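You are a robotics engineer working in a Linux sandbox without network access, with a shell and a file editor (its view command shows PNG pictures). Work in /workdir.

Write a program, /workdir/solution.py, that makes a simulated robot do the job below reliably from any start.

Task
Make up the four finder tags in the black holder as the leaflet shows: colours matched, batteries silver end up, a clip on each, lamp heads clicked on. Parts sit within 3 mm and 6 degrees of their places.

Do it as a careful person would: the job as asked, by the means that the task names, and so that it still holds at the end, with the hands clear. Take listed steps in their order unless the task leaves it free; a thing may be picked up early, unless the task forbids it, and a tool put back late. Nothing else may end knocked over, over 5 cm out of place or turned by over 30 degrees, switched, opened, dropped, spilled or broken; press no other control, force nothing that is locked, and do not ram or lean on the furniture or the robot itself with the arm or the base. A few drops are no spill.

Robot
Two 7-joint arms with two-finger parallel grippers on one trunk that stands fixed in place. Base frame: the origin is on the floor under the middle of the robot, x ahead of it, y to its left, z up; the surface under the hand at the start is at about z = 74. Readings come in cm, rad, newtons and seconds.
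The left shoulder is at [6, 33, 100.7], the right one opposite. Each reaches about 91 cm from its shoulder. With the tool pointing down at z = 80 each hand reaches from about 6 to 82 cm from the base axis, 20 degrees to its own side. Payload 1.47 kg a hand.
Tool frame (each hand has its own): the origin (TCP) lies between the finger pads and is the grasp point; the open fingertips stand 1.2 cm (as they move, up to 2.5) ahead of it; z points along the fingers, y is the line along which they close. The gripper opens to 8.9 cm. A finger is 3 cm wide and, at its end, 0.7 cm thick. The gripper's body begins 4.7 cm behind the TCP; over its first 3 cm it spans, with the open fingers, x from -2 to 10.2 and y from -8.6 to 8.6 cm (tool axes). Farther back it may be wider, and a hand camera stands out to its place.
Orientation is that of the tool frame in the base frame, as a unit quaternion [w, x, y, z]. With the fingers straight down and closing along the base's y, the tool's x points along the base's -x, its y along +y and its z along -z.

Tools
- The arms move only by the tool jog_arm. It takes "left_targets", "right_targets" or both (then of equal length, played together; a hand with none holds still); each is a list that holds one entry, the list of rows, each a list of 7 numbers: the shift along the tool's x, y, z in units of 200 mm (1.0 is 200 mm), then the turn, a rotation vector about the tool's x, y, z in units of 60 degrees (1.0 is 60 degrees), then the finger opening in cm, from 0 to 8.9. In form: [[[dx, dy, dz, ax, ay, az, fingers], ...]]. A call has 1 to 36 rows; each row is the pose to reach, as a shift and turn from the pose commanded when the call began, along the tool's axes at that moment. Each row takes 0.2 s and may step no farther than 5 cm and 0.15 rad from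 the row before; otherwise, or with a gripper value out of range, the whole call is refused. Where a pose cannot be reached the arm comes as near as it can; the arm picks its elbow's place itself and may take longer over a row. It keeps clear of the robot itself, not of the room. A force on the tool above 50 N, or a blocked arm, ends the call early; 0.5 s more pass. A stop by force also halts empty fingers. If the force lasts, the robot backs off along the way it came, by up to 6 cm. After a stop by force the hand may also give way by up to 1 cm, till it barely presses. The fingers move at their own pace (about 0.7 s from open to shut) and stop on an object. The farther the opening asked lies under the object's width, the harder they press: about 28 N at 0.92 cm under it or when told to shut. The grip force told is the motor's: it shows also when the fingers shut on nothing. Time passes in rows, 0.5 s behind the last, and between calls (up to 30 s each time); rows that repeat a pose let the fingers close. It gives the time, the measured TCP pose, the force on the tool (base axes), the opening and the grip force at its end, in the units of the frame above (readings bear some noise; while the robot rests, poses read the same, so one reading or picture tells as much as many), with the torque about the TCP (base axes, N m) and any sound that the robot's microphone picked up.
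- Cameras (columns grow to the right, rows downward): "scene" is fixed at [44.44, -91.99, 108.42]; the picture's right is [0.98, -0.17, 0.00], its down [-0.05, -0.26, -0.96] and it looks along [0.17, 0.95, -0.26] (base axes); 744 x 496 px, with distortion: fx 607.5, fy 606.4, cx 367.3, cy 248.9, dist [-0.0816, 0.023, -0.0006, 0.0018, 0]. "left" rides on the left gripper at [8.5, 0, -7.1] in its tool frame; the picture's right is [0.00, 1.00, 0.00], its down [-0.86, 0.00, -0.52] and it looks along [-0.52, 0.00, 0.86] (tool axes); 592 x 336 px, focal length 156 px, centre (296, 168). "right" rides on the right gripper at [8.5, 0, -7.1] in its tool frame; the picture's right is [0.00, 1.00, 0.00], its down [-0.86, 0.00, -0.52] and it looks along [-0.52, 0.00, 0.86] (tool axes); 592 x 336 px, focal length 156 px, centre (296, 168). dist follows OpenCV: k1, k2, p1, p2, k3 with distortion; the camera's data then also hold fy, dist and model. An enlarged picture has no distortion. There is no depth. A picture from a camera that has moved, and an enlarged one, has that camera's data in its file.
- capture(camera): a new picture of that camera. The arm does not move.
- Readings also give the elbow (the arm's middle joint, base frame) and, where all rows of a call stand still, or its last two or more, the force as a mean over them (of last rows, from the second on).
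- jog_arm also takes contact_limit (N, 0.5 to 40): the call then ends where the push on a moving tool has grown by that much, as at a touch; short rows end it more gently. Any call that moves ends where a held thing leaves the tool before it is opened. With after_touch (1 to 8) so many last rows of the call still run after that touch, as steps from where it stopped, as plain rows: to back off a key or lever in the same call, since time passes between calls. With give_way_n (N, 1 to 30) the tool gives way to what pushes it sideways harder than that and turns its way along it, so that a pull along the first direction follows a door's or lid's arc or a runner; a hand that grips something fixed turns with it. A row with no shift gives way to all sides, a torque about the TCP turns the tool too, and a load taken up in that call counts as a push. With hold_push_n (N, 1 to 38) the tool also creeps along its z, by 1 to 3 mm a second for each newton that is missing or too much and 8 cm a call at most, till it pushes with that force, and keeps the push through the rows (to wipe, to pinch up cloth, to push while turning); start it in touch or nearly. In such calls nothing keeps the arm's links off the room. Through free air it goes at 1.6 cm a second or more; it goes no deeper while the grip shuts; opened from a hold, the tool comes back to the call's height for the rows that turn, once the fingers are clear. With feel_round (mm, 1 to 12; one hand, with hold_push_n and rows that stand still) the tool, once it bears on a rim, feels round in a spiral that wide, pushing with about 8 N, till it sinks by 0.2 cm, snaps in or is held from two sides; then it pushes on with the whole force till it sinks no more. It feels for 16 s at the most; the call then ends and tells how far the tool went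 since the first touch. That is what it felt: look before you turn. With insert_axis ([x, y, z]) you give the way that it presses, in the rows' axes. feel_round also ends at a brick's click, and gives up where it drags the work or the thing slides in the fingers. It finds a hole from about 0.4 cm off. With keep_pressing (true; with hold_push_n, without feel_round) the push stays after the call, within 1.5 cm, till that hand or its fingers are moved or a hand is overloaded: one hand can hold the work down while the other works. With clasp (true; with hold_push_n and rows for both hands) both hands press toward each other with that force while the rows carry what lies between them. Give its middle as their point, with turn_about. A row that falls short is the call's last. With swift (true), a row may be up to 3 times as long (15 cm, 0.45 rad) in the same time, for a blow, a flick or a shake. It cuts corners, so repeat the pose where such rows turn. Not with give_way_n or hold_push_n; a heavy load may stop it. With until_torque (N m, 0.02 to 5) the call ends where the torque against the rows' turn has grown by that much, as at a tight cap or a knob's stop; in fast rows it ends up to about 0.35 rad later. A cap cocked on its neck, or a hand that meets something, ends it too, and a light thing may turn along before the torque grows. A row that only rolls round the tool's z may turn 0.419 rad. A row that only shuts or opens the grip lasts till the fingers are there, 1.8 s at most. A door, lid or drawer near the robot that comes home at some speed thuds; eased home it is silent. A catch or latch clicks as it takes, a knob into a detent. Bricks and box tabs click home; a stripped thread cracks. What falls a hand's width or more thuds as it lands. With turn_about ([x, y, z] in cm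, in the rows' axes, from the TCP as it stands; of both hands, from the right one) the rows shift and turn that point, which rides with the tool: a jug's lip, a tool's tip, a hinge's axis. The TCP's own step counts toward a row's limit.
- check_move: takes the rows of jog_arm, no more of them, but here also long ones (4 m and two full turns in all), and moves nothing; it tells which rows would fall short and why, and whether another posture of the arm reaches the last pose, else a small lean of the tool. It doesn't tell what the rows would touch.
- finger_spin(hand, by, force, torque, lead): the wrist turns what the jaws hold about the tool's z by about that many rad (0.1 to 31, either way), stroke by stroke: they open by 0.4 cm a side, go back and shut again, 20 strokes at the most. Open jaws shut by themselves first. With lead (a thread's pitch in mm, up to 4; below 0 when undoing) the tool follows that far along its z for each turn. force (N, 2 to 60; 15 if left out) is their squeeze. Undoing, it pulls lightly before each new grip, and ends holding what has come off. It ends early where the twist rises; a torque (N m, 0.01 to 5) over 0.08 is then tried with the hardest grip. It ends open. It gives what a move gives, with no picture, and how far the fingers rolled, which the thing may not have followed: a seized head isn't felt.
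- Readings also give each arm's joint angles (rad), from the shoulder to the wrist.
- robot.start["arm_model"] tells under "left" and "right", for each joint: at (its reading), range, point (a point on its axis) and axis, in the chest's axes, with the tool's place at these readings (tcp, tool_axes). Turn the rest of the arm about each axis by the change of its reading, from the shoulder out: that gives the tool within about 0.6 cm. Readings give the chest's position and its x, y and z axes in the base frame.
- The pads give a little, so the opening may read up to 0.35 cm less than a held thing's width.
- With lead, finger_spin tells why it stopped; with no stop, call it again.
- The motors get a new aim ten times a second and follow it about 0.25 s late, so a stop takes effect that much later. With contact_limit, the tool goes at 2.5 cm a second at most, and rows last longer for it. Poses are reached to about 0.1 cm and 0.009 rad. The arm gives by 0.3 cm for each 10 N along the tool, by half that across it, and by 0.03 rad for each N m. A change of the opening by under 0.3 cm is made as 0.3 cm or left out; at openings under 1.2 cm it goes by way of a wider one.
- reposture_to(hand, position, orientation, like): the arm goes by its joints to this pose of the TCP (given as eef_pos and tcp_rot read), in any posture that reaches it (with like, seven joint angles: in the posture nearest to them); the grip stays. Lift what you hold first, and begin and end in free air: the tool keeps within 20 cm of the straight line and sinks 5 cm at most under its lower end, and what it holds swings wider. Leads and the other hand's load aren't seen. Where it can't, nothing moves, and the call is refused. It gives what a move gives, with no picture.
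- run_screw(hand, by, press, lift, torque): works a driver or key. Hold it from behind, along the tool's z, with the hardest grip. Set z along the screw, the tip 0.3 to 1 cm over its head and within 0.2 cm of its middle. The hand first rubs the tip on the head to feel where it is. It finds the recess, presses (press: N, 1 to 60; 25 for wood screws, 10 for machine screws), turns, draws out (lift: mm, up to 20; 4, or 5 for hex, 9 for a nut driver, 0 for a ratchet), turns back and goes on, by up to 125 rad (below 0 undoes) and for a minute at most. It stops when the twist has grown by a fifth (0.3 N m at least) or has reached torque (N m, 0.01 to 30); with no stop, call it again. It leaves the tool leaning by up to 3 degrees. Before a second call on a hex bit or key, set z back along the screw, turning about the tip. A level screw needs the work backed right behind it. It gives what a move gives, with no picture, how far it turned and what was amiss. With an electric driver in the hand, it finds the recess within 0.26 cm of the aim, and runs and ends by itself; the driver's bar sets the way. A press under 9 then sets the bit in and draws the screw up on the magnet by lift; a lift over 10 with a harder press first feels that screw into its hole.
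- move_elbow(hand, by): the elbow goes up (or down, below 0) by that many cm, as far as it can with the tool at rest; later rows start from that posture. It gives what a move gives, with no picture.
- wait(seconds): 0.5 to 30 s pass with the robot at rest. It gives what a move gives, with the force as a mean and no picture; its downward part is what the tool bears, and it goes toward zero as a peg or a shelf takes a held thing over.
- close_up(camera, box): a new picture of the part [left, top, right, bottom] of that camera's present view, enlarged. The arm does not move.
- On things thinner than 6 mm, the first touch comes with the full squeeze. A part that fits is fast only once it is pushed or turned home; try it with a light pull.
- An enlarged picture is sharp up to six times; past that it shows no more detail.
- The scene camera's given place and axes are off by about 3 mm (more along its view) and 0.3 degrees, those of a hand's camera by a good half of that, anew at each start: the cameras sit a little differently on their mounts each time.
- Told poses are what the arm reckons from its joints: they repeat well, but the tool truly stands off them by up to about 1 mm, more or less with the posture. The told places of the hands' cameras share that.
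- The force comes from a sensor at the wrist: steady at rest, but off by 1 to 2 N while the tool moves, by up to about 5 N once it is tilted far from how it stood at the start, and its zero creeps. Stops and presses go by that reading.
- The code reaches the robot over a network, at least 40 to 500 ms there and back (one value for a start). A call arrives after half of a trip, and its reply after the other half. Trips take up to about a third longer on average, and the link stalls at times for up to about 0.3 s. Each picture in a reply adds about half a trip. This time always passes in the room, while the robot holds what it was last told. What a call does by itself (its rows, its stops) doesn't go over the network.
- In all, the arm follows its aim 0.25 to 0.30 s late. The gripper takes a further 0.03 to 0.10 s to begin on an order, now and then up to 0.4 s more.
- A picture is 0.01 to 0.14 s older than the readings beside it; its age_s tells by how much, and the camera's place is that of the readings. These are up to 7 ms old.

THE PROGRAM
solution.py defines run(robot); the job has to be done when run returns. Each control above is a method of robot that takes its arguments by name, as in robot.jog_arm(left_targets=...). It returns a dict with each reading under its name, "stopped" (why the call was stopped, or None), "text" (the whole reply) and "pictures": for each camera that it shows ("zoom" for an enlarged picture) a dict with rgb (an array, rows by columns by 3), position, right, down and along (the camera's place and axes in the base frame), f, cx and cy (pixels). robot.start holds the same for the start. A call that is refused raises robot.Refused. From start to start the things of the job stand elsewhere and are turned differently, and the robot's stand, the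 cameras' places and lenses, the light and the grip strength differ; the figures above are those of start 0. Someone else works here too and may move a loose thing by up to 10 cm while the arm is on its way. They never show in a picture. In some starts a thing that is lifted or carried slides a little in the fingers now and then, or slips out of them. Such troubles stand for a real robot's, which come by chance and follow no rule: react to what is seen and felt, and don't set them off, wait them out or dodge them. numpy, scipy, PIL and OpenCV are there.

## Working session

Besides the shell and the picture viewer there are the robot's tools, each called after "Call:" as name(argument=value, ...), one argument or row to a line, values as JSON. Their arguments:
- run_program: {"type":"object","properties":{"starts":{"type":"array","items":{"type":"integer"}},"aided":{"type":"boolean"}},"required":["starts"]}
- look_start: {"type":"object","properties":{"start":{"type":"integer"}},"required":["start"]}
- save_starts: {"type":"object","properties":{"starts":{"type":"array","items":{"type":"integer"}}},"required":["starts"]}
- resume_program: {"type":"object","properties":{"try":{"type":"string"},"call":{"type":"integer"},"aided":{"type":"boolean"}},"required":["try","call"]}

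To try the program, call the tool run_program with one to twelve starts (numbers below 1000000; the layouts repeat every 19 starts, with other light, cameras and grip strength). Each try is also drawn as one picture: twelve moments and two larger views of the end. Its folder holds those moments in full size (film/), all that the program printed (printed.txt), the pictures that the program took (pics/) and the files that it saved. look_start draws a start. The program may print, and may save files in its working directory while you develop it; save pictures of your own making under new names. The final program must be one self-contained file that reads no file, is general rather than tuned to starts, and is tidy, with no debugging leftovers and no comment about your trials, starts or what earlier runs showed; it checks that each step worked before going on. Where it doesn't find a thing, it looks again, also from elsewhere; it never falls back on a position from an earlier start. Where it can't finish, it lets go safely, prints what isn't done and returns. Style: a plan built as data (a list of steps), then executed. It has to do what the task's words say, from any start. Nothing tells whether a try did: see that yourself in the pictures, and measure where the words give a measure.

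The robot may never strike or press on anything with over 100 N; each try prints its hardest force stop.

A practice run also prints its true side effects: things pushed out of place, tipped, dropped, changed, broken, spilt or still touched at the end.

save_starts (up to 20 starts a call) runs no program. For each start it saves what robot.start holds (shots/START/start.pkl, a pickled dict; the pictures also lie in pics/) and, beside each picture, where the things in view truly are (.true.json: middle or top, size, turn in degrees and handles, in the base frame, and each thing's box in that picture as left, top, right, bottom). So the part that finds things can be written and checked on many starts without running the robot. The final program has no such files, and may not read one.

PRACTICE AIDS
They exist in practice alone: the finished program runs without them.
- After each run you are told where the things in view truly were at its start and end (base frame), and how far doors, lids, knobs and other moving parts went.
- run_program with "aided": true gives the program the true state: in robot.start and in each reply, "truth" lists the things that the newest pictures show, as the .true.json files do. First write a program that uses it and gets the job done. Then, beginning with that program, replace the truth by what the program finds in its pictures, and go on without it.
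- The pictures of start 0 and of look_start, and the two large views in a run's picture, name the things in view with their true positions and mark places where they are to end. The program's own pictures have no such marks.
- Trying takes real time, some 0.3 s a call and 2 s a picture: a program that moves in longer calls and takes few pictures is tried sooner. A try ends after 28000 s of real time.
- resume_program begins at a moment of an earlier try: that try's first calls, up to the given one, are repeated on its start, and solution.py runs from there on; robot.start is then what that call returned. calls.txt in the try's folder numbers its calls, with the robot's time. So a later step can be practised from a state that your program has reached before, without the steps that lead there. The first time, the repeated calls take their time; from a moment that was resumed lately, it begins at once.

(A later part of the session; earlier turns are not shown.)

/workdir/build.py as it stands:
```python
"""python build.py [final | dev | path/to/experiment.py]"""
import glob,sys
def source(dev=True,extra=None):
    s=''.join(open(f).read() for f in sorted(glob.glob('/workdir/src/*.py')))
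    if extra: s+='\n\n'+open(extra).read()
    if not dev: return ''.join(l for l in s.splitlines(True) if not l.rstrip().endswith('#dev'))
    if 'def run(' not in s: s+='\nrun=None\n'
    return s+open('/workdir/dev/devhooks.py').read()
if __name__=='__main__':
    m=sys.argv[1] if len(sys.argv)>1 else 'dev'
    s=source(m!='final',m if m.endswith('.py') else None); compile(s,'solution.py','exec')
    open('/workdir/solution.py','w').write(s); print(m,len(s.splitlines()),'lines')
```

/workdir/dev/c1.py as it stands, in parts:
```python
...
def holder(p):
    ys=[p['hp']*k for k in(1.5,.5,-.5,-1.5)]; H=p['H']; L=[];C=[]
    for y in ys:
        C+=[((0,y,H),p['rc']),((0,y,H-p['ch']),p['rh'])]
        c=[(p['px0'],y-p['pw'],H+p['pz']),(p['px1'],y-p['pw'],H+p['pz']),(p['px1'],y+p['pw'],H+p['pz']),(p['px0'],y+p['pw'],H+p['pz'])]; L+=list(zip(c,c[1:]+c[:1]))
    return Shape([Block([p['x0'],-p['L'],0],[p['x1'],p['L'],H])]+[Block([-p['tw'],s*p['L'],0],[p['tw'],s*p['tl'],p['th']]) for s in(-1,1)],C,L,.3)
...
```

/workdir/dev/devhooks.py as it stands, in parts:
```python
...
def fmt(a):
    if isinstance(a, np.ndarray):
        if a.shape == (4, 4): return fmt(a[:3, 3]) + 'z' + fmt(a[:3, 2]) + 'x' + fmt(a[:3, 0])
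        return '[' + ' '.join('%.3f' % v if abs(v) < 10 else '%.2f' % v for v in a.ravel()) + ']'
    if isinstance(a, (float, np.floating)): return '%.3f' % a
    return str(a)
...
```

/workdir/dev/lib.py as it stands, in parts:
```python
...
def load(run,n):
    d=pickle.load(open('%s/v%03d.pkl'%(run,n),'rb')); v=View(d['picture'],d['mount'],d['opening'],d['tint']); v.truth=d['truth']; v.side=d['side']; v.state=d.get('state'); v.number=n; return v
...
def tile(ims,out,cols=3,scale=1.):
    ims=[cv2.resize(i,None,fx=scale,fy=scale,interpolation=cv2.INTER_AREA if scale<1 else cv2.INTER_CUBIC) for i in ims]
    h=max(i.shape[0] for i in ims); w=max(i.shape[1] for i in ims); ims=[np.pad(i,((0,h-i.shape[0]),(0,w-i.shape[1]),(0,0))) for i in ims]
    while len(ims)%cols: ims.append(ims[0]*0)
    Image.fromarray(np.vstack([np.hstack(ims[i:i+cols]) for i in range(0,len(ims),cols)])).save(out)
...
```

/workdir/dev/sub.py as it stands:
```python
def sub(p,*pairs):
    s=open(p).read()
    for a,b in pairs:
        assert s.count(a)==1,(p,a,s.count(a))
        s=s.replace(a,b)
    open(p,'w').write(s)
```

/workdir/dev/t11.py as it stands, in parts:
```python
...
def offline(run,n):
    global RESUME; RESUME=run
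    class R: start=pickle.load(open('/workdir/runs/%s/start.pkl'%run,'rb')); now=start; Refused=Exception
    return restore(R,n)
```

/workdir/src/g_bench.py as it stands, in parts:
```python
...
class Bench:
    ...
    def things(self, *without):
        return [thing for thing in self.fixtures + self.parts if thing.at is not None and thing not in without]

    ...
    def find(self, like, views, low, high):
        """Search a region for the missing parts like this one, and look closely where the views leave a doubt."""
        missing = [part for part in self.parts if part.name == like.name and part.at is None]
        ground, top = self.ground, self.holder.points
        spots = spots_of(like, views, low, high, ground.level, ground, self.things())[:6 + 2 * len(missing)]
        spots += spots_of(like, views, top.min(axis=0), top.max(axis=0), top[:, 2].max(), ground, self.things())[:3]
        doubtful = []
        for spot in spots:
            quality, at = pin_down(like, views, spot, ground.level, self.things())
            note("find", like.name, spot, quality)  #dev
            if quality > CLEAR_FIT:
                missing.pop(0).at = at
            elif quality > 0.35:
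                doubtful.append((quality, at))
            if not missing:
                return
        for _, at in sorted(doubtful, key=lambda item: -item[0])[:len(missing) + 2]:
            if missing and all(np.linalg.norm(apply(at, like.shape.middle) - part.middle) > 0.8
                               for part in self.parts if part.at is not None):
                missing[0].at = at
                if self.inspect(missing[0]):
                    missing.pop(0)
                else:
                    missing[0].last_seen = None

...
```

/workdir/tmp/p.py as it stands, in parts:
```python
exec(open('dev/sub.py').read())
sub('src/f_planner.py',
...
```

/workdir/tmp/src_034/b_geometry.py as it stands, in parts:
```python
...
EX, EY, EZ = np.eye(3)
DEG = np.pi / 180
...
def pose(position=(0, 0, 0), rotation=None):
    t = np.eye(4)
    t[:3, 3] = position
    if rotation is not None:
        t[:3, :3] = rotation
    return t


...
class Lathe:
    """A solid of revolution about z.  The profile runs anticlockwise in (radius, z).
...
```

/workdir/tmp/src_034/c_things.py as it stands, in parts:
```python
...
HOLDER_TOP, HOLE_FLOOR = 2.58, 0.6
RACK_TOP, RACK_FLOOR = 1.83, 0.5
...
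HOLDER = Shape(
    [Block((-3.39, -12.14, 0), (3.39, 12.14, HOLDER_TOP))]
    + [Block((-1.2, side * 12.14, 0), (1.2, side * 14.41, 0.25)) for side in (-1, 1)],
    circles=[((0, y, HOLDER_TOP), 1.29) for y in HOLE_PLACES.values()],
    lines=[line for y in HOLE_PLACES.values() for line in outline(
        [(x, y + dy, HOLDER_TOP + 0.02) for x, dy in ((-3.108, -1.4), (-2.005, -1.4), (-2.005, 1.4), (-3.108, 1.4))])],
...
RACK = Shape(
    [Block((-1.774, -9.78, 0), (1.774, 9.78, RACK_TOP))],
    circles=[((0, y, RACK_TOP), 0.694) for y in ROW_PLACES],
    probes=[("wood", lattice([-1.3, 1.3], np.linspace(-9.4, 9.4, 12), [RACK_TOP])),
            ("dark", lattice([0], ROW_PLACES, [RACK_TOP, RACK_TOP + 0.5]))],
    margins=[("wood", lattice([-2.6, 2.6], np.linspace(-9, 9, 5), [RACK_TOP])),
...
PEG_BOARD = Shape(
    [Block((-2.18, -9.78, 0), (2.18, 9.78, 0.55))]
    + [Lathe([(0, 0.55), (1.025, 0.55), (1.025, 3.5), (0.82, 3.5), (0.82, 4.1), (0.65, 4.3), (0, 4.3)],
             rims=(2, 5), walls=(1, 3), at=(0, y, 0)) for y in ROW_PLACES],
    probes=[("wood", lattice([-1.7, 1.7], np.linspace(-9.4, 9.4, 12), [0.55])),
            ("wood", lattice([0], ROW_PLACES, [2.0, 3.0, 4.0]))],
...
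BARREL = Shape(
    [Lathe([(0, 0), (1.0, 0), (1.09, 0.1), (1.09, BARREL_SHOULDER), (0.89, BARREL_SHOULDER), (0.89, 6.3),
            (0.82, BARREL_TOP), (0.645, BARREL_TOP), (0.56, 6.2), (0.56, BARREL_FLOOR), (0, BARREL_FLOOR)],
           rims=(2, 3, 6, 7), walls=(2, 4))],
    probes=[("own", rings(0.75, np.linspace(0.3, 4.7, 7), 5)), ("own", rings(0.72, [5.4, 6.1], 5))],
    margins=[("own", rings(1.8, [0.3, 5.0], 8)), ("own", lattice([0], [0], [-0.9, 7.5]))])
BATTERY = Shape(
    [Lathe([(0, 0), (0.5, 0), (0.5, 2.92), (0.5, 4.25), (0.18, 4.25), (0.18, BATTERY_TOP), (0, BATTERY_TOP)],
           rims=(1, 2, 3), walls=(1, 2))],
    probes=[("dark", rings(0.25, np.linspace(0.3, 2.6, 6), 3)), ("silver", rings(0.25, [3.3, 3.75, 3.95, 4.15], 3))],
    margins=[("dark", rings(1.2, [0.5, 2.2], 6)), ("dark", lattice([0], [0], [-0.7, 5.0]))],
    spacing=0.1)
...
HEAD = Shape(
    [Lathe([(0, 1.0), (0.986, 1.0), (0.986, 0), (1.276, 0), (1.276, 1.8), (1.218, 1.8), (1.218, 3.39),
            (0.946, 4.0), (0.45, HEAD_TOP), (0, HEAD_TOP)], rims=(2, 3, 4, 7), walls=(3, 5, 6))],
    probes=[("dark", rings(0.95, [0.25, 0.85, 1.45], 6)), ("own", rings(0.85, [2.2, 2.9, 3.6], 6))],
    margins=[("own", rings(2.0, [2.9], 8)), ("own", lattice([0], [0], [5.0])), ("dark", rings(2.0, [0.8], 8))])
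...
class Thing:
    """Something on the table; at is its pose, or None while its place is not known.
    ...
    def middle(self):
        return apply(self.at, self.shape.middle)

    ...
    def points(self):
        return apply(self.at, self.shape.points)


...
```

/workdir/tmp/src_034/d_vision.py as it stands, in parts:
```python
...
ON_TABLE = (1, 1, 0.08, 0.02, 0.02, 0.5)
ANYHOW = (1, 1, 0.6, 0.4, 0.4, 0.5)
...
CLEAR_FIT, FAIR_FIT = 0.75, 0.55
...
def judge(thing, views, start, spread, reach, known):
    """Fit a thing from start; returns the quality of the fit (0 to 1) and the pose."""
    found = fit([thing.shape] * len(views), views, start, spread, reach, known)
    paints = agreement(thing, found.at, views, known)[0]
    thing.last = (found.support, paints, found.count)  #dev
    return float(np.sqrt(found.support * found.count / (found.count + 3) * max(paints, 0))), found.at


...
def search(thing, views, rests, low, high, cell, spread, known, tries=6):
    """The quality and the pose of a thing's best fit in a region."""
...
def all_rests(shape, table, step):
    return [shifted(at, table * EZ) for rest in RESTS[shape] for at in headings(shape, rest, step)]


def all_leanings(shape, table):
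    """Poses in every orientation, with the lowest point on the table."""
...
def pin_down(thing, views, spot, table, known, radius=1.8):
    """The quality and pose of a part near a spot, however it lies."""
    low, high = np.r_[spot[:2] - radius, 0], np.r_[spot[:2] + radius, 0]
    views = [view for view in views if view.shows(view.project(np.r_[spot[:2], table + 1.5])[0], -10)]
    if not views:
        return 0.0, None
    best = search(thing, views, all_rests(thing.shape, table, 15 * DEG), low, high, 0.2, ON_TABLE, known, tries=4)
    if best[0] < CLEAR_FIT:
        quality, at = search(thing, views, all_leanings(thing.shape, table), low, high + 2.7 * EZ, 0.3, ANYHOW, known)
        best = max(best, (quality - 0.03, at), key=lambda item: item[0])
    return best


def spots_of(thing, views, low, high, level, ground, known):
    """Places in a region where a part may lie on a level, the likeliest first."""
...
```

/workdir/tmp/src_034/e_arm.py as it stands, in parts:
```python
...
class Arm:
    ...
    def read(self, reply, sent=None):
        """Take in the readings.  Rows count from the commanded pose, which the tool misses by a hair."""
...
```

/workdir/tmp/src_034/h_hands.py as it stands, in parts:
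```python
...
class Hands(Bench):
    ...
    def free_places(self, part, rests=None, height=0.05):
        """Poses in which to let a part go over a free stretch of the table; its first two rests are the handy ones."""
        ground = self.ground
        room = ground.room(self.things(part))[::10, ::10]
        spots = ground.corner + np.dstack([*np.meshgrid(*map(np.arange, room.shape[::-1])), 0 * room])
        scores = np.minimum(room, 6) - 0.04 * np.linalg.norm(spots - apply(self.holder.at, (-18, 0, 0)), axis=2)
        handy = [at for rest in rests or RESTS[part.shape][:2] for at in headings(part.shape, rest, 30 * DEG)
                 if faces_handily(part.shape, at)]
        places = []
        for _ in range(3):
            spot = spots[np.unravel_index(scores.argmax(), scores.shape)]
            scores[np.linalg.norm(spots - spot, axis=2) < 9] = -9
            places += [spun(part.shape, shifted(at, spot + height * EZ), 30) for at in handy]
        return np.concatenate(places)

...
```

```bash
cd /workdir && for s in 157 149 153 158 154; do grep -h '^stray\|^EDGE\|^MOVE.*battery.*lean \(80\|90\)\|^MOVE.*aside' runs/036_start$s/log.txt | sed 's/z\[.*lean/ lean/' | cut -c1-110; echo; done; n=$(grep -n 'left the tool' runs/036_start156/log.txt | head -1 | cut -d: -f1); sed -n "$((n-22)),$((n+110))p" runs/036_start156/log.txt | grep -v '^   #' | cut -c1-200
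```

```text
MOVE red clip left aside 3.331 [42.33 1.003 76.92] lean 42.000 0.900 spin 0.000
MOVE red clip left aside 3.243 [35.45 -7.092 76.90] lean 42.000 0.900 spin 0.000
MOVE red clip left aside 3.206 [35.98 -7.141 76.90] lean 42.000 0.900 spin 0.000
MOVE red clip left aside 3.241 [35.87 -7.132 76.89] lean 42.000 0.900 spin 0.000
MOVE red clip left aside 3.211 [35.79 -7.080 76.90] lean 42.000 0.900 spin 0.000
MOVE red clip left aside 3.227 [35.51 -7.150 76.89] lean 42.000 0.900 spin 0.000
MOVE red clip left aside 3.253 [35.26 -7.152 76.88] lean 42.000 0.900 spin 0.000
MOVE red battery right fit 10.253 [38.09 -1.662 76.56] lean 90.000 0.900 spin 0.000
EDGE -30.124 [35.99 -35.12 73.90]
stray green lamp head [36.04 -33.02 75.16] 0.816 2

MOVE red battery right fit 10.307 [31.93 12.17 76.62] lean 90.000 0.900 spin 0.000
EDGE -30.076 [36.10 -35.08 73.96]
stray green lamp head [35.97 -35.43 75.22] 0.876 2

MOVE red green lamp head right aside 1.487 [52.27 -6.957 77.27] lean 90.000 0.900 spin 0.000
MOVE red battery right fit 9.932 [48.99 -12.30 76.62] lean 90.000 0.900 spin 0.000
EDGE -35.127 [51.20 -42.13 73.97]
stray green lamp head [77.52 42.82 75.23] 0.224 2
stray green lamp head [51.42 -42.58 75.23] 0.885 2

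MOVE red battery left aside 6.547 [36.32 9.395 76.58] lean 90.000 0.900 spin 0.000
MOVE red battery left aside 6.029 [38.52 13.04 76.57] lean 90.000 0.900 spin 0.000
MOVE red battery right fit 10.134 [40.10 14.26 76.56] lean 90.000 0.900 spin 0.000
EDGE -35.112 [36.17 -42.11 73.93]
stray green lamp head [71.57 -4.830 75.19] 0.158 2
stray green lamp head [36.02 -42.28 75.19] 0.867 2

MOVE red battery right fit 9.739 [42.20 11.95 76.57] lean 90.000 0.900 spin 0.000
EDGE -30.088 [41.03 -34.09 73.94]
stray green lamp head [41.45 -33.03 76.06] 0.899 2

   view 49 f 294
   view 50 f 293
racked 0.266 [50.94 2.760 74.42]z[0.018 0.000 1.000]x[1.000 -0.002 -0.018]
find battery [44.27 -5.568 74.35] 0.766
MOVE blue battery left fit 0.304 [50.65 8.103 79.72]z[0.152 -0.086 -0.985]x[0.853 -0.493 0.175] lean 10.000 0.900 spin 0.000
   view 51 f 156
   view 52 f 781
track battery 0.798 72.265 [0.100 0.008 0.003] 1.292
   view 53 f 568
track battery 0.799 82.213 [0.027 0.030 0.045] 1.684
   view 54 f 590
load battery 0.808 68.556 [-0.009 0.011 0.003] [0.029 0.325 0.010] true-est(tool) [0.066 0.032 -0.042] tilt 0 vs 1.3
  setting 0.047 0
  stand off [-4.395 2.384 0.000] 0.741
TROUBLE the left arm was stopped: stopped in row 6 (left hand): the held thing left the tool; the commanded pose is now the measured one 
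   view 55 f 294
   view 56 f 292
racked 0.361 [50.92 7.941 74.41]z[-0.005 0.002 1.000]x[1.000 0.007 0.005]
racked 0.295 [50.94 2.840 78.81]z[0.005 -0.008 -1.000]x[1.000 0.007 0.005]
find battery [51.14 -14.70 76.06] 0.504
find battery [62.69 8.054 74.35] 0.593
find battery [63.39 -16.45 74.35] 0.597
find battery [60.94 -15.75 74.35] 0.602
find battery [51.49 6.654 76.06] 0.608
find battery [50.79 11.20 74.35] 0.361
find battery [60.24 8.404 74.35] 0.636
find battery [63.39 10.15 74.35] 0.596
find battery [60.08 -14.82 76.99] 0.638
find battery [62.53 -15.52 76.99] 0.597
find battery [62.53 7.233 76.99] 0.619
   view 57 f 751
   view 58 f 846
   view 59 f 846
   view 60 f 925
calibrate right [0.051 -0.080 -0.269] [-0.004 0.001 0.004] 0.808
   view 61 f 156
   view 62 f 683
inspect battery 0.463 [61.33 -13.39 74.10]z[0.122 -0.961 0.247]x[-0.029 0.245 0.969]
lost battery
   view 63 f 794
   view 64 f 736
inspect battery 0.457 [61.34 5.616 74.09]z[0.140 0.948 0.284]x[-0.039 -0.281 0.959]
lost battery
   view 65 f 761
   view 66 f 727
inspect battery 0.513 [62.16 9.449 78.21]z[-0.017 0.011 -1.000]x[1.000 -0.000 -0.017]
lost battery
   view 67 f 292
   view 68 f 259
   view 69 f 257
   view 70 f 258
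   view 71 f 257
   view 72 f 258
racked 0.400 [51.01 7.962 74.42]z[-0.007 -0.003 1.000]x[1.000 -0.000 0.007]
MOVE blue battery right fit 0.252 [50.74 7.710 79.72]z[0.129 0.126 -0.984]x[0.695 0.696 0.180] lean 10.000 0.900 spin 0.000
   view 73 f 156
  weak clip -0.286 40
   view 74 f 740
track battery 0.313 74.019 [-0.057 -0.135 0.007] 0.395
TROUBLE the battery does not lie as it did 
   view 75 f 679
   view 76 f 662
inspect battery 0.477 [49.63 7.000 76.70]z[0.474 0.018 0.880]x[-0.881 -0.007 0.474]
lost battery
   view 77 f 286
   view 78 f 286
racked 0.496 [50.93 7.856 78.81]z[-0.011 0.023 -1.000]x[0.997 -0.075 -0.012]
MOVE blue battery right fit 0.251 [50.70 12.89 79.71]z[0.129 0.127 -0.984]x[0.695 0.696 0.181] lean 10.000 0.900 spin 0.000
   view 79 f 156
  weak clip -0.389 40
   view 80 f 742
track battery 0.723 75.734 [0.172 -0.021 0.022] 2.107
   view 81 f 540
track battery 0.680 83.372 [0.002 0.029 0.022] 1.292
   view 82 f 559
load battery 0.708 68.991 [0.007 0.017 -0.022] [0.548 0.302 0.161] true-est(tool) [-0.051 -0.057 -0.042] tilt 0 vs 3.1
  setting 0.026 0
  stand off [-3.440 -3.629 0.000] 0.785
   view 83 f 557
load battery 0.818 92.269 [-0.019 -0.016 -0.033] [0.934 -2.106 0.317] true-est(tool) [-0.034 0.007 -0.063] tilt 3 vs 2.5
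   view 84 f 590
base blue barrel 0.951 104.648 [0.048 -0.013 0.074] [-0.210 -0.275]
  setting 0.493 0
   view 85 f 529
load battery 0.818 90.161 [-0.046 0.001 0.045] [-0.302 0.798 -0.097] true-est(tool) [0.011 -0.007 -0.086] tilt 1 vs 1.0
```

```bash
cd /workdir && n=$(grep -n 'left the tool' runs/036_start156/log.txt | head -1 | cut -d: -f1); sed -n "$((n+111)),\$p" runs/036_start156/log.txt | grep  'view\|MOVE\|racked\|inspect\|track\|TROUBLE\|lost\|find\|HOPE' | tail -n +24 | cut -c1-170 | head -90; python - <<'E'
exec(open('/workdir/dev/lib.py').read())
ims=[]
for n in (55,74,75,76):
    v=load('runs/036_start156',n); ims.append(v.rgb)
print([t for t in v.truth if t['name']=='battery'])
tile(ims,'tmp/show.png',2,1.2)
E
```

```text
   view 102 f 692
   view 103 f 747
inspect clip 0.902 [43.25 19.98 74.86]z[0.679 -0.011 0.734]x[-0.734 0.009 0.680]
MOVE yellow battery left fit 10.913 [46.17 -6.055 76.49]z[0.002 -0.001 -1.000]x[0.977 -0.215 0.002] lean 90.000 0.900 spin 0.000
   view 104 f 156
   view 105 f 816
track battery 0.814 134.439 [0.120 0.059 0.070] 5.830
   view 106 f 596
track battery 0.842 124.792 [0.056 0.026 0.034] 0.354
   view 107 f 617
   view 108 f 616
   view 109 f 806
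   view 110 f 512
   view 111 f 609
MOVE red battery left aside 2.559 [50.93 7.857 78.76]z[-0.011 0.023 -1.000]x[0.866 -0.500 -0.021] lean 180.000 0.900 spin 0.000
   view 112 f 156
   view 113 f 703
track battery 0.160 86.018 [-0.158 -0.095 0.003] 1.134
TROUBLE the battery does not lie as it did 
   view 114 f 694
   view 115 f 681
inspect battery 0.429 [53.53 7.001 76.64]z[-0.505 0.000 0.863]x[0.863 0.003 0.505]
lost battery
   view 116 f 291
   view 117 f 294
racked 0.175 [50.96 18.30 74.40]z[-0.007 -0.003 1.000]x[1.000 -0.007 0.007]
racked 0.113 [50.93 13.11 78.81]z[0.004 0.001 -1.000]x[1.000 0.014 0.005]
racked 0.475 [50.99 7.919 78.81]z[0.004 -0.001 -1.000]x[1.000 -0.020 0.004]
MOVE red battery left aside 2.564 [50.99 7.918 78.76]z[0.004 -0.001 -1.000]x[1.000 0.000 0.004] lean 180.000 0.900 spin 0.000
   view 118 f 156
   view 119 f 864
track battery 0.354 94.816 [0.048 0.091 0.004] 0.645
TROUBLE the battery does not lie as it did 
   view 120 f 697
   view 121 f 676
inspect battery 0.465 [49.63 7.071 76.40]z[0.463 -0.011 0.886]x[-0.886 0.002 0.463]
lost battery
   view 122 f 294
   view 123 f 292
racked 0.159 [50.97 18.32 74.40]z[-0.006 0.002 1.000]x[1.000 0.004 0.006]
racked 0.169 [50.98 13.18 74.41]z[-0.013 0.015 1.000]x[1.000 0.025 0.012]
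racked 0.461 [50.96 7.856 78.81]z[0.006 0.015 -1.000]x[1.000 0.026 0.007]
MOVE red battery left aside 2.575 [50.96 7.857 78.76]z[0.006 0.015 -1.000]x[0.500 -0.866 -0.010] lean 180.000 0.900 spin 0.000
   view 124 f 156
   view 125 f 706
track battery 0.389 84.485 [0.115 0.053 0.017] 0.841
TROUBLE the battery does not lie as it did 
   view 126 f 702
   view 127 f 685
inspect battery 0.453 [49.25 7.084 76.66]z[0.552 -0.023 0.834]x[-0.810 -0.253 0.529]
lost battery
   view 128 f 294
   view 129 f 293
racked 0.060 [50.96 18.30 74.40]z[-0.009 -0.005 1.000]x[1.000 -0.001 0.009]
racked 0.171 [50.96 13.16 74.41]z[-0.009 0.011 1.000]x[1.000 -0.003 0.009]
racked 0.412 [51.03 7.902 78.81]z[-0.008 0.006 -1.000]x[1.000 0.012 -0.008]
MOVE red battery left aside 2.608 [51.03 7.903 78.76]z[-0.008 0.006 -1.000]x[0.000 -1.000 -0.006] lean 180.000 0.900 spin 0.000
   view 130 f 156
   view 131 f 861
track battery 0.218 94.890 [-0.096 -0.063 0.004] 0.781
TROUBLE the battery does not lie as it did 
   view 132 f 701
   view 133 f 680
inspect battery 0.471 [49.49 6.918 76.52]z[0.500 0.022 0.866]x[-0.866 -0.006 0.500]
lost battery
   view 134 f 294
   view 135 f 292
racked 0.176 [50.98 18.31 74.40]z[-0.003 0.001 1.000]x[1.000 -0.002 0.003]
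racked 0.164 [50.96 13.17 74.40]z[-0.016 -0.008 1.000]x[1.000 -0.023 0.015]
racked 0.395 [51.00 7.933 78.82]z[-0.005 0.011 -1.000]x[1.000 -0.018 -0.006]
racked 0.132 [50.95 2.713 74.41]z[-0.013 0.000 1.000]x[1.000 0.012 0.013]
find battery [51.41 6.465 74.35] 0.606
find battery [59.46 -7.885 74.35] 0.388
find battery [59.46 -4.385 74.35] 0.583
find battery [60.16 -1.935 74.35] 0.708
find battery [51.41 9.965 74.35] 0.460
   view 136 f 757
   view 137 f 659
inspect battery 0.000 None
lost battery
   view 138 f 696
   view 139 f 677
inspect battery 0.504 [49.74 6.983 76.72]z[0.451 0.005 0.893]x[-0.893 -0.005 0.451]
lost battery
   view 140 f 754
   view 141 f 809
inspect battery 0.000 None
lost battery
   view 142 f 262
   view 143 f 262
[{'name': 'battery', 'centre': [51.1, 18.3, 76.7], 'size': [1.0, 1.0, 4.4], 'yaw': -90.0, 'tilt': 0, 'foot_top_z': [74.5, 78.9]}, {'name': 'battery', 'centre': [51.1, 13.1, 76.7], 'size': [1.0, 1.0, 4.4], 'yaw': -90.0, 'tilt': 0, 'foot_top_z': [74.5, 78.9]}, {'name': 'battery', 'centre': [51.6, 6.9, 78.1], 'size': [1.0, 1.0, 4.4], 'yaw': -83.0, 'tilt': 0, 'foot_top_z': [75.9, 80.4]}, {'name': 'battery', 'centre': [44.4, -5.6, 74.5], 'size': [1.0, 1.0, 4.4], 'yaw': -108.0, 'tilt': 90, 'foot_top_z': [73.8, 75.2]}]
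```

View /workdir/tmp/show.png

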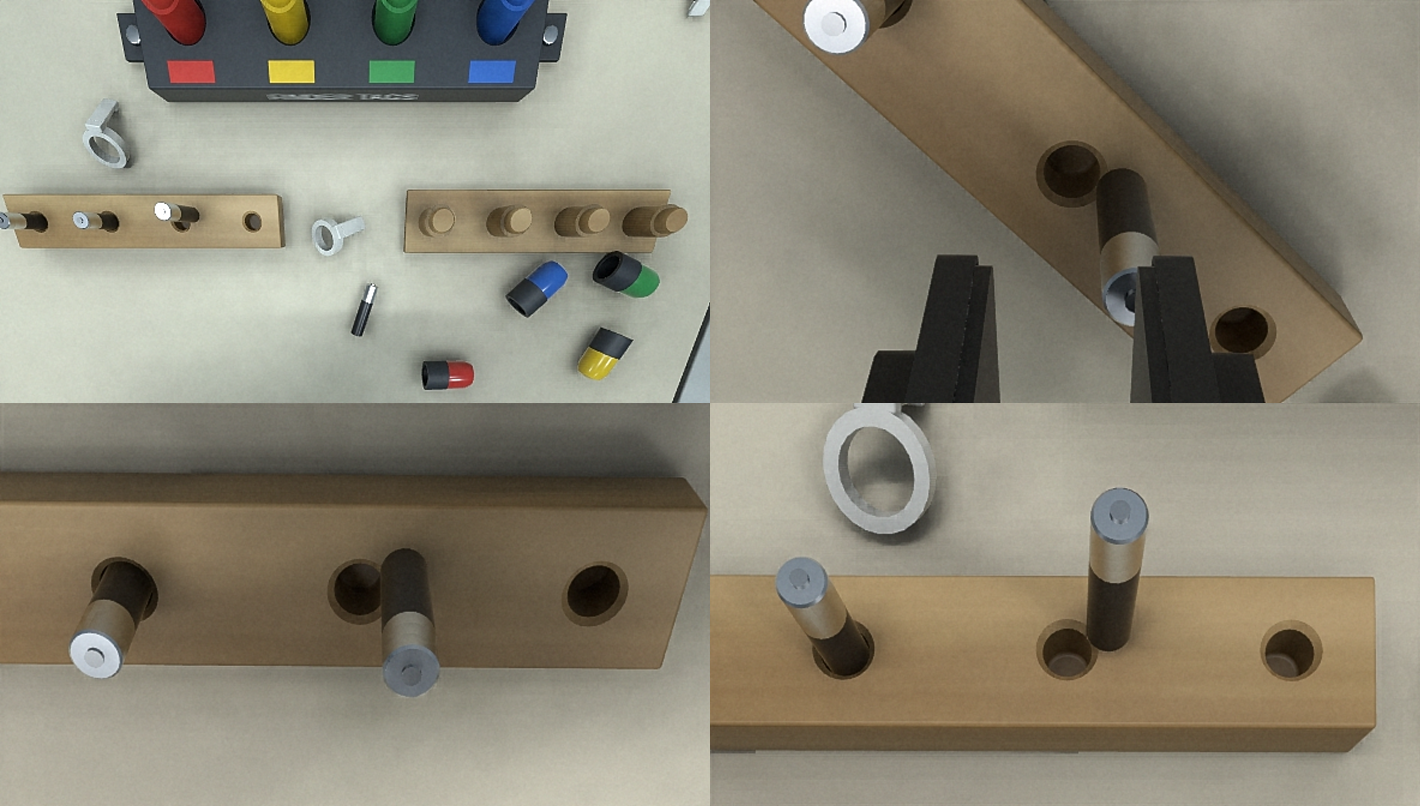

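```bash
cd /workdir && cat > dev/t22.py <<'E'
exec(open('/workdir/dev/t11.py').read())
run='036_start156'
for ns in ((75,76),(114,115),(120,121),(138,139),(55,56),(77,78),(134,135)):
    j=offline(run,ns[0]); vs=[load('runs/'+run,n) for n in ns]
    p=Thing('battery',BATTERY); known=[t for t in j.things() if not (t.shape is BATTERY and np.linalg.norm(t.middle[:2]-(51.3,7.4))<2)]
    q,at=judge(p,vs,pose((51.5,6.9,75.85)),(0.3,0.3,0.08,0.02,0.02,0.5),0.2,known); print(ns,'true',round(q,2),np.round(p.last,2),fmt(at))
    for spot in ((51,7.9),(51.4,6.5)):
        q,at=pin_down(p,vs,np.r_[spot,75],j.ground.level,known); print('    pin',spot,round(q,2),fmt(at))
    print('    spots',[np.round(s,1).tolist() for s in spots_of(p,vs,np.array([40,-10.]),np.array([65,25.]),j.ground.level+RACK.points[:,2].max(),j.ground,known)[:5]])
E
python dev/t22.py; sed -n 1,106p src/c_things.py
```

```text
(75, 76) true 0.7 [  0.85   0.58 207.98] [51.56 7.043 75.96]z[0.001 0.003 1.000]x[1.000 -0.003 -0.001]
    pin (51, 7.9) 0.48 [49.63 7.000 76.69]z[0.473 0.018 0.881]x[-0.881 -0.008 0.474]
    pin (51.4, 6.5) 0.48 [49.70 7.117 76.54]z[0.465 -0.015 0.885]x[-0.857 -0.259 0.446]
    spots [[50.2, 5.4, 76.2], [50.2, 8.2, 76.2], [57.2, 11.7, 76.2]]
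(114, 115) true 0.72 [  0.88   0.59 209.55] [51.45 6.995 75.88]z[0.004 0.002 1.000]x[1.000 0.001 -0.004]
    pin (51, 7.9) 0.46 [49.50 6.924 76.53]z[0.479 0.024 0.877]x[-0.877 -0.008 0.480]
    pin (51.4, 6.5) 0.41 [53.16 7.005 76.39]z[-0.412 0.002 0.911]x[0.911 -0.002 0.412]
    spots [[50.5, 5.7, 76.2]]
(120, 121) true 0.72 [  0.89   0.59 208.45] [51.45 7.000 75.88]z[0.006 0.001 1.000]x[1.000 0.002 -0.006]
    pin (51, 7.9) 0.45 [49.62 7.063 76.40]z[0.465 -0.009 0.885]x[-0.885 0.001 0.465]
    pin (51.4, 6.5) 0.48 [49.44 7.075 76.53]z[0.511 -0.018 0.859]x[-0.832 -0.260 0.489]
    spots [[50.2, 5.4, 76.2], [50.2, 7.8, 76.2]]
(138, 139) true 0.73 [  0.91   0.59 192.92] [51.45 6.992 75.89]z[0.006 -0.002 1.000]x[1.000 0.000 -0.006]
    pin (51, 7.9) 0.5 [49.59 6.985 76.46]z[0.455 0.004 0.891]x[-0.891 -0.003 0.455]
    pin (51.4, 6.5) 0.46 [53.25 7.062 76.44]z[-0.431 -0.020 0.902]x[0.902 0.005 0.432]
    spots [[58.6, -1.2, 76.2], [59.2, 0.8, 76.2], [56.1, -1.6, 76.2], [51.6, 7.1, 77.9], [50.2, 5.4, 76.2]]
(55, 56) true 0.65 [ 0.91  0.49 55.27] [51.40 6.980 75.83]z[0.006 0.000 1.000]x[1.000 -0.000 -0.006]
    pin (51, 7.9) 0.68 [51.42 6.629 75.81]z[0.002 0.088 0.996]x[0.489 -0.869 0.076]
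    pin (51.4, 6.5) 0.57 [51.47 6.853 78.31]z[-0.005 0.001 -1.000]x[1.000 0.000 -0.005]
    spots [[51.6, 6.8, 77.9], [62.0, 7.8, 76.2], [50.8, 10.3, 76.2]]
(77, 78) true 0.64 [ 0.93  0.46 62.95] [51.55 7.039 75.88]z[-0.000 0.001 1.000]x[1.000 -0.000 0.000]
    pin (51, 7.9) 0.62 [51.55 7.040 75.96]z[-0.002 0.002 1.000]x[0.176 -0.984 0.002]
    pin (51.4, 6.5) 0.54 [52.24 8.093 76.21]z[-0.166 -0.245 0.955]x[0.480 0.826 0.295]
    spots [[51.6, 7.1, 77.9], [51.6, 9.6, 76.2], [51.2, 4.4, 76.2]]
(134, 135) true 0.63 [ 0.94  0.45 61.92] [51.41 6.976 75.83]z[0.001 0.002 1.000]x[1.000 0.000 -0.001]
    pin (51, 7.9) 0.5 [52.07 5.631 76.26]z[-0.154 0.314 0.937]x[0.466 -0.813 0.349]
    pin (51.4, 6.5) 0.62 [50.90 8.228 76.00]z[0.122 -0.294 0.948]x[-0.461 0.829 0.316]
    spots [[51.6, 7.1, 77.9], [58.9, -3.0, 76.2], [51.2, 9.6, 76.2], [58.9, -6.5, 76.2]]


# ---------------------------------------------------------------- the things of the job

START_LEVEL = 74.0
COLOURS = ("red", "yellow", "green", "blue")
HOLE_PLACES = dict(zip(COLOURS, (9.3, 3.1, -3.1, -9.3)))
ROW_PLACES = (7.8, 2.6, -2.6, -7.8)
HOLDER_TOP, HOLE_FLOOR = 2.58, 0.6
RACK_TOP, RACK_FLOOR = 1.83, 0.5
BARREL_SHOULDER, BARREL_TOP, BARREL_FLOOR = 5.0, 6.4, 2.8
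BATTERY_TOP = 4.4
RING_HEIGHT = 0.71
HEAD_TOP = 4.25


def rings(radius, heights, count):
    return np.array([radius * heading(2 * np.pi * (k + 0.5 * i) / count) + z * EZ
                     for i, z in enumerate(heights) for k in range(count)])


def lattice(xs, ys, zs):
    return np.array(list(itertools.product(xs, ys, zs)), float)


def outline(corners):
    return list(zip(corners, corners[1:] + corners[:1]))


HOLDER = Shape(
    [Block((-3.39, -12.14, 0), (3.39, 12.14, HOLDER_TOP))]
    + [Block((-1.2, side * 12.14, 0), (1.2, side * 14.41, 0.25)) for side in (-1, 1)],
    circles=[((0, y, HOLDER_TOP), 1.29) for y in HOLE_PLACES.values()],
    lines=[line for y in HOLE_PLACES.values() for line in outline(
        [(x, y + dy, HOLDER_TOP + 0.02) for x, dy in ((-3.108, -1.4), (-2.005, -1.4), (-2.005, 1.4), (-3.108, 1.4))])],
    probes=[(colour, lattice([-2.55], y + np.linspace(-1, 1, 5), [HOLDER_TOP])) for colour, y in HOLE_PLACES.items()]
    + [("dark", lattice([-1, 2.8], np.linspace(-11.5, 11.5, 8), [HOLDER_TOP]))],
    spacing=0.3)

RACK = Shape(
    [Block((-1.774, -9.78, 0), (1.774, 9.78, RACK_TOP))],
    circles=[((0, y, RACK_TOP), 0.694) for y in ROW_PLACES],
    probes=[("wood", lattice([-1.3, 1.3], np.linspace(-9.4, 9.4, 12), [RACK_TOP])),
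            ("dark", lattice([0], ROW_PLACES, [RACK_TOP, RACK_TOP + 0.5]))],
    margins=[("wood", lattice([-2.6, 2.6], np.linspace(-9, 9, 5), [RACK_TOP])),
             ("wood", lattice([-1, 0, 1], [-10.6, 10.6], [RACK_TOP]))],
    spacing=0.3)

PEG_BOARD = Shape(
    [Block((-2.18, -9.78, 0), (2.18, 9.78, 0.55))]
    + [Lathe([(0, 0.55), (1.025, 0.55), (1.025, 3.5), (0.82, 3.5), (0.82, 4.1), (0.65, 4.3), (0, 4.3)],
             rims=(2, 5), walls=(1, 3), at=(0, y, 0)) for y in ROW_PLACES],
    probes=[("wood", lattice([-1.7, 1.7], np.linspace(-9.4, 9.4, 12), [0.55])),
            ("wood", lattice([0], ROW_PLACES, [2.0, 3.0, 4.0]))],
    margins=[("wood", lattice([-3.0, 3.0], np.linspace(-9, 9, 5), [0.55])),
             ("wood", lattice([-1, 0, 1], [-10.6, 10.6], [0.55]))],
    spacing=0.3)

BARREL = Shape(
    [Lathe([(0, 0), (1.0, 0), (1.09, 0.1), (1.09, BARREL_SHOULDER), (0.89, BARREL_SHOULDER), (0.89, 6.3),
            (0.82, BARREL_TOP), (0.645, BARREL_TOP), (0.56, 6.2), (0.56, BARREL_FLOOR), (0, BARREL_FLOOR)],
           rims=(2, 3, 6, 7), walls=(2, 4))],
    probes=[("own", rings(0.75, np.linspace(0.3, 4.7, 7), 5)), ("own", rings(0.72, [5.4, 6.1], 5))],
    margins=[("own", rings(1.8, [0.3, 5.0], 8)), ("own", lattice([0], [0], [-0.9, 7.5]))])

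BATTERY = Shape(
    [Lathe([(0, 0), (0.5, 0), (0.5, 2.92), (0.5, 4.25), (0.18, 4.25), (0.18, BATTERY_TOP), (0, BATTERY_TOP)],
           rims=(1, 2, 3), walls=(1, 2))],
    probes=[("dark", rings(0.25, np.linspace(0.3, 2.6, 6), 3)), ("silver", rings(0.25, [3.3, 3.75, 3.95, 4.15], 3))],
    margins=[("dark", rings(1.2, [0.5, 2.2], 6)), ("dark", lattice([0], [0], [-0.7, 5.0]))],
    spacing=0.1)

RING_PROFILE = [(0.93, 0), (1.3, 0), (1.3, RING_HEIGHT), (0.93, RING_HEIGHT)]
TAIL = Block((1.33, -0.485, RING_HEIGHT - 3.09), (1.58, 0.485, RING_HEIGHT))
TAIL_ALONE = Shape([Lathe(RING_PROFILE), TAIL], spacing=0.12)
CLIP = Shape(
    [Lathe(RING_PROFILE, rims=(0, 1, 2, 3), walls=(1,)), TAIL],
    probes=[("grey", rings(1.11, [0.2, 0.55], 12)),
            ("grey", lattice([1.45], [-0.25, 0.25], np.linspace(-2.2, 0.4, 8)))],
    margins=[("grey", rings(2.1, [0.35], 10)), ("grey", lattice([1.45], [-1.2, 1.2], [-2.0, -1.2]))],
    spacing=0.12)

HEAD = Shape(
    [Lathe([(0, 1.0), (0.986, 1.0), (0.986, 0), (1.276, 0), (1.276, 1.8), (1.218, 1.8), (1.218, 3.39),
            (0.946, 4.0), (0.45, HEAD_TOP), (0, HEAD_TOP)], rims=(2, 3, 4, 7), walls=(3, 5, 6))],
    probes=[("dark", rings(0.95, [0.25, 0.85, 1.45], 6)), ("own", rings(0.85, [2.2, 2.9, 3.6], 6))],
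    margins=[("own", rings(2.0, [2.9], 8)), ("own", lattice([0], [0], [5.0])), ("dark", rings(2.0, [0.8], 8))])

ROUND = (BARREL, BATTERY, HEAD)
TAG_ROOM = Shape([Block((-1.6, -1.35, 0), (1.35, 1.35, HOLE_FLOOR + BARREL_FLOOR + BATTERY_TOP))])


def resting(shape, down):
    """The pose of a shape that lies on a level top at z = 0 with this direction of its own down."""
    rotation = frame(-unit(down)).T
    lowest = (shape.points @ rotation.T)[:, 2].min()
    return pose(np.r_[-(rotation @ shape.middle)[:2], -lowest], rotation)


def headings(shape, rest, step):
    """A resting pose, turned to every heading that looks different."""
    if shape in ROUND and abs(rest[2, 2]) > 0.999:
        return [rest]
    return [pose(rotation=turn(EZ * angle)) @ rest for angle in np.arange(0, 2 * np.pi, step)]
```

```bash
cd /workdir && python - <<'E'
exec(open('dev/sub.py').read())
sub('src/c_things.py',('''RACK_TOP, RACK_FLOOR = 1.83, 0.5
''','''RACK_TOP, RACK_FLOOR = 1.83, 0.5
PEG_FOOT = 0.55
'''),('(2.18, 9.78, 0.55)','(2.18, 9.78, PEG_FOOT)'),
('''    + [Lathe([(0, 0.55), (1.025, 0.55), (1.025, 3.5)''','''    + [Lathe([(0, PEG_FOOT), (1.025, PEG_FOOT), (1.025, 3.5)'''),
('np.linspace(-9.4, 9.4, 12), [0.55])','np.linspace(-9.4, 9.4, 12), [PEG_FOOT])'),
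('np.linspace(-9, 9, 5), [0.55])','np.linspace(-9, 9, 5), [PEG_FOOT])'),
('[-10.6, 10.6], [0.55])','[-10.6, 10.6], [PEG_FOOT])'),
('''ROUND = (BARREL, BATTERY, HEAD)
''','''ROUND = (BARREL, BATTERY, HEAD)
TOPS = {HOLDER: HOLDER_TOP, RACK: RACK_TOP, PEG_BOARD: PEG_FOOT}
'''))
sub('src/d_vision.py',('''    """The quality and pose of a part near a spot, however it lies."""''','''    """The quality and pose of a part near a spot, however it lies on the table or on a board."""'''),
('''    best = search(thing, views, all_rests(thing.shape, table, 15 * DEG), low, high, 0.2, ON_TABLE, known, tries=4)
    if best[0] < CLEAR_FIT:
        quality, at = search(thing, views, all_leanings(thing.shape, table), low, high + 2.7 * EZ, 0.3, ANYHOW, known)
        best = max(best, (quality - 0.03, at), key=lambda item: item[0])
    return best
''','''    tops = [board.at[2, 3] + TOPS[board.shape] for board in known
            if board.shape in TOPS and np.linalg.norm((board.points - spot)[:, :2], axis=1).min() < radius]
    best = 0.0, None
    for level in [table] + tops:
        found = search(thing, views, all_rests(thing.shape, level, 15 * DEG), low, high, 0.2, ON_TABLE, known, tries=4)
        best = max(best, found, key=lambda item: item[0])
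        if best[0] > CLEAR_FIT:
            return best
    quality, at = search(thing, views, all_leanings(thing.shape, table), low, high + 2.7 * EZ, 0.3, ANYHOW, known)
    return max(best, (quality - 0.03, at), key=lambda item: item[0])
'''))
sub('src/g_bench.py',('''        ground, top = self.ground, self.holder.points
''','''        ground = self.ground
'''),('''        spots += spots_of(like, views, top.min(axis=0), top.max(axis=0), top[:, 2].max(), ground, self.things())[:3]
''','''        for top in (board.points for board in (self.holder, self.rack) if board.at is not None):
            spots += spots_of(like, views, top.min(axis=0), top.max(axis=0), top[:, 2].max(), ground, self.things())[:3]
'''))
E
python dev/t22.py | grep -v spots; sed -n '/^class Arm/,$p' src/e_arm.py
```

```text
(75, 76) true 0.7 [  0.85   0.58 207.98] [51.56 7.043 75.96]z[0.001 0.003 1.000]x[1.000 -0.003 -0.001]
    pin (51, 7.9) 0.48 [49.63 7.000 76.69]z[0.473 0.018 0.881]x[-0.881 -0.008 0.474]
    pin (51.4, 6.5) 0.48 [49.70 7.117 76.54]z[0.465 -0.015 0.885]x[-0.857 -0.259 0.446]
(114, 115) true 0.72 [  0.88   0.59 209.55] [51.45 6.995 75.88]z[0.004 0.002 1.000]x[1.000 0.001 -0.004]
    pin (51, 7.9) 0.46 [49.50 6.924 76.53]z[0.479 0.024 0.877]x[-0.877 -0.008 0.480]
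    pin (51.4, 6.5) 0.41 [53.16 7.005 76.39]z[-0.412 0.002 0.911]x[0.911 -0.002 0.412]
(120, 121) true 0.72 [  0.89   0.59 208.45] [51.45 7.000 75.88]z[0.006 0.001 1.000]x[1.000 0.002 -0.006]
    pin (51, 7.9) 0.45 [49.62 7.063 76.40]z[0.465 -0.009 0.885]x[-0.885 0.001 0.465]
    pin (51.4, 6.5) 0.48 [49.44 7.075 76.53]z[0.511 -0.018 0.859]x[-0.832 -0.260 0.489]
(138, 139) true 0.73 [  0.91   0.59 192.92] [51.45 6.992 75.89]z[0.006 -0.002 1.000]x[1.000 0.000 -0.006]
    pin (51, 7.9) 0.72 [51.45 6.989 75.81]z[0.004 0.001 1.000]x[1.000 -0.001 -0.004]
    pin (51.4, 6.5) 0.72 [51.45 6.989 75.81]z[0.004 0.001 1.000]x[1.000 -0.001 -0.004]
(55, 56) true 0.65 [ 0.91  0.49 55.27] [51.40 6.980 75.83]z[0.006 0.000 1.000]x[1.000 -0.000 -0.006]
    pin (51, 7.9) 0.68 [51.42 6.629 75.81]z[0.002 0.088 0.996]x[0.489 -0.869 0.076]
    pin (51.4, 6.5) 0.65 [51.41 7.002 75.74]z[0.006 -0.001 1.000]x[1.000 0.000 -0.006]
(77, 78) true 0.64 [ 0.93  0.46 62.95] [51.55 7.039 75.88]z[-0.000 0.001 1.000]x[1.000 -0.000 0.000]
    pin (51, 7.9) 0.65 [51.56 7.039 75.80]z[0.001 0.001 1.000]x[1.000 -0.000 -0.001]
    pin (51.4, 6.5) 0.65 [51.56 7.039 75.80]z[0.001 0.001 1.000]x[1.000 -0.000 -0.001]
(134, 135) true 0.63 [ 0.94  0.45 61.92] [51.41 6.976 75.83]z[0.001 0.002 1.000]x[1.000 0.000 -0.001]
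    pin (51, 7.9) 0.64 [51.42 6.974 75.75]z[0.002 0.002 1.000]x[1.000 0.000 -0.002]
    pin (51.4, 6.5) 0.64 [51.42 6.974 75.75]z[0.002 0.002 1.000]x[1.000 0.000 -0.002]
class Arm:
    """One arm with its gripper and camera."""

    def __init__(self, robot, side):
        self.robot, self.side = robot, side
        self.outward = EY if side == "left" else -EY
        self.chain = Chain(robot.start, side)
        self.width = WIDEST
        self.mount, self.calibrated = MOUNT, False
        self.tint = USUAL_TINT
        self.offset, self.snapped = np.zeros(3), False
        self.read(robot.start)
        self.first_view = View(robot.start["pictures"][side], MOUNT, self.opening, self.tint)
        self.agree_with(self.first_view, 1.0)

    def read(self, reply, sent=None):
        """Take in the readings.  Rows count from the commanded pose, which the tool misses by a hair."""
        reading = {key[len(self.side) + 1:]: value for key, value in reply.items() if key.startswith(self.side)}
        turned = Rotation.from_quat(np.roll(reading["tcp_rot"], -1)).as_matrix()
        self.tool = pose(self.offset + reading["eef_pos"], turned)
        self.aim = self.tool
        if sent is not None and not reply["stopped"] and gap(sent, self.tool)[0] < 0.2:
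            self.aim = between(sent, self.tool, 0.3)
        self.joints = np.array(reading["joint angles"])
        self.opening = reading["opening"]
        self.force = np.array(reading.get("mean force", reading["contact_force"]))
        self.stopped = reply["stopped"]
        self.snapped |= "snap" in reply["text"]

    def agree_with(self, view, share):
        """The readings and the camera's data place the tool a little apart; the camera's place counts."""
        shift = share * (view.tool - self.tool)[:3, 3]
        self.offset, self.tool, self.aim = self.offset + shift, shifted(self.tool, shift), shifted(self.aim, shift)

    def rows(self, poses):
        steps = [inverse(self.aim) @ target for target in poses]
        return [[[*map(float, step[:3, 3] / 20), *map(float, turn_vector(step[:3, :3]) / (60 * DEG)),
                  float(self.width)] for step in steps]]

    def follow(self, poses, **options):
        """Play poses as rows; returns why the arm stopped early, or None."""
        while poses:
            count = next((k for k, target in enumerate(poses[:36]) if gap(self.tool, target)[1] > 2.4), 36)
            sent, poses = poses[:count], poses[count:]
            self.read(self.robot.jog_arm(**{self.side + "_targets": self.rows(sent)}, **options), sent[-1])
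            if self.stopped or (poses and gap(self.tool, sent[-1])[0] > 1):
                return self.stopped or "it fell short"
        return None

    def line(self, waypoints, pace):
        return self.line_from(self.aim, waypoints, pace)

    @staticmethod
    def line_from(start, waypoints, pace):
        """Poses from start through waypoints, at most pace cm apart."""
        stops = [start, *waypoints]
        gaps = np.array([gap(a, b) for a, b in zip(stops, stops[1:])])
        ends = np.cumsum(np.maximum(gaps[:, 0] / pace, gaps[:, 1] / min(0.11, pace / 10)) + 1e-6)
        poses = []
        for way in np.linspace(0, ends[-1], int(ends[-1]) + 2)[1:]:
            k = min(np.searchsorted(ends, way), len(ends) - 1)
            begun = ends[k - 1] if k else 0
            poses.append(between(stops[k], stops[k + 1], (way - begun) / (ends[k] - begun)))
        return poses

    def go(self, *waypoints, pace=3.0, loosely=False):
        """Move through waypoints in free air; loosely means that it may end short of the last."""
        stopped = self.follow(self.line(waypoints, pace) + [waypoints[-1]])
        distance, angle = gap(self.tool, waypoints[-1])
        if self.stopped:
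            raise Trouble(f"the {self.side} arm was stopped: {stopped}")
        if not loosely and (distance > 0.4 or angle > 2 * DEG):
            raise FellShort(f"the {self.side} arm fell short")

    def nudge(self, shift, pace=0.4, **options):
        return self.follow(self.line([shifted(self.aim, shift)], pace), **options)

    def align(self, target, axis):
        """Go to a pose, and creep till the tool is within a hair of it across an axis."""
        self.go(target, pace=0.4)
        for hair in (0.03, 0.04, 0.05, 0.06, 0.07):
            error = np.cross(np.cross(axis, (target - self.tool)[:3, 3]), axis)
            if np.linalg.norm(error) < hair:
                return
            self.nudge(error)

    def set_fingers(self, width):
        self.width = float(np.clip(width, 0, WIDEST))
        self.follow([self.aim] * 2)

    def reposture(self, target):
        joints = self.chain.solve(target[None])[0][0]
        told = shifted(target, -self.offset)
        self.read(self.robot.reposture_to(
            hand=self.side, position=told[:3, 3].tolist(), like=joints.tolist(),
            orientation=np.roll(Rotation.from_matrix(told[:3, :3]).as_quat(), 1).tolist()))

    def view(self, points=None):
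        """A picture: the whole view, or one enlarged as far as it still holds the points."""
        if points is None:
            picture = self.robot.capture(camera=self.side)["pictures"][self.side]
        else:
            wide = self.first_view
            pixels = wide.project(apply(wide.camera @ inverse(self.tool @ self.mount), points))[0]
            low, high = np.clip(pixels.min(axis=0), 0, wide.size), np.clip(pixels.max(axis=0), 0, wide.size)
            half = wide.size / 2 * np.clip(np.max((high - low) / wide.size), 1 / 6, 0.9)
            middle = np.clip((low + high) / 2, half, wide.size - half)
            box = np.r_[middle - half, middle + half].tolist()
            picture = self.robot.close_up(camera=self.side, box=box)["pictures"]["zoom"]
        view = View(picture, self.mount, self.opening, self.tint)
        self.agree_with(view, 0.6)
        keep(view, picture, self)  #dev
        return view

    def calibrate(self):
        """Find how the camera truly sits on the hand, from where it sees the fingertips."""
        views = []
        for width, sides in ((WIDEST, [(-1,), (1,)]), (2.4, [(-1, 1)])):
            self.set_fingers(width)
            for both in sides:
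                tips = lattice([-2, 2], np.outer(both, width / 2 + np.array([-0.5, 1.3])).ravel(),
                               tip_reach(width) + np.array([-1.6, 0.4]))
                views.append(self.view(apply(self.tool, tips)))
        found = fit([finger_marks(view.opening) for view in views], views, np.eye(4),
                    (0.2,) * 3 + (0.003,) * 3, 0.2, None, held=True, pivot=MOUNT[:3, 3])
        note("calibrate", self.side, found.at[:3, 3], turn_vector(found.at[:3, :3]), found.support)  #dev
        if found.support > 0.5:
            self.mount, self.calibrated = inverse(found.at) @ self.mount, True
```

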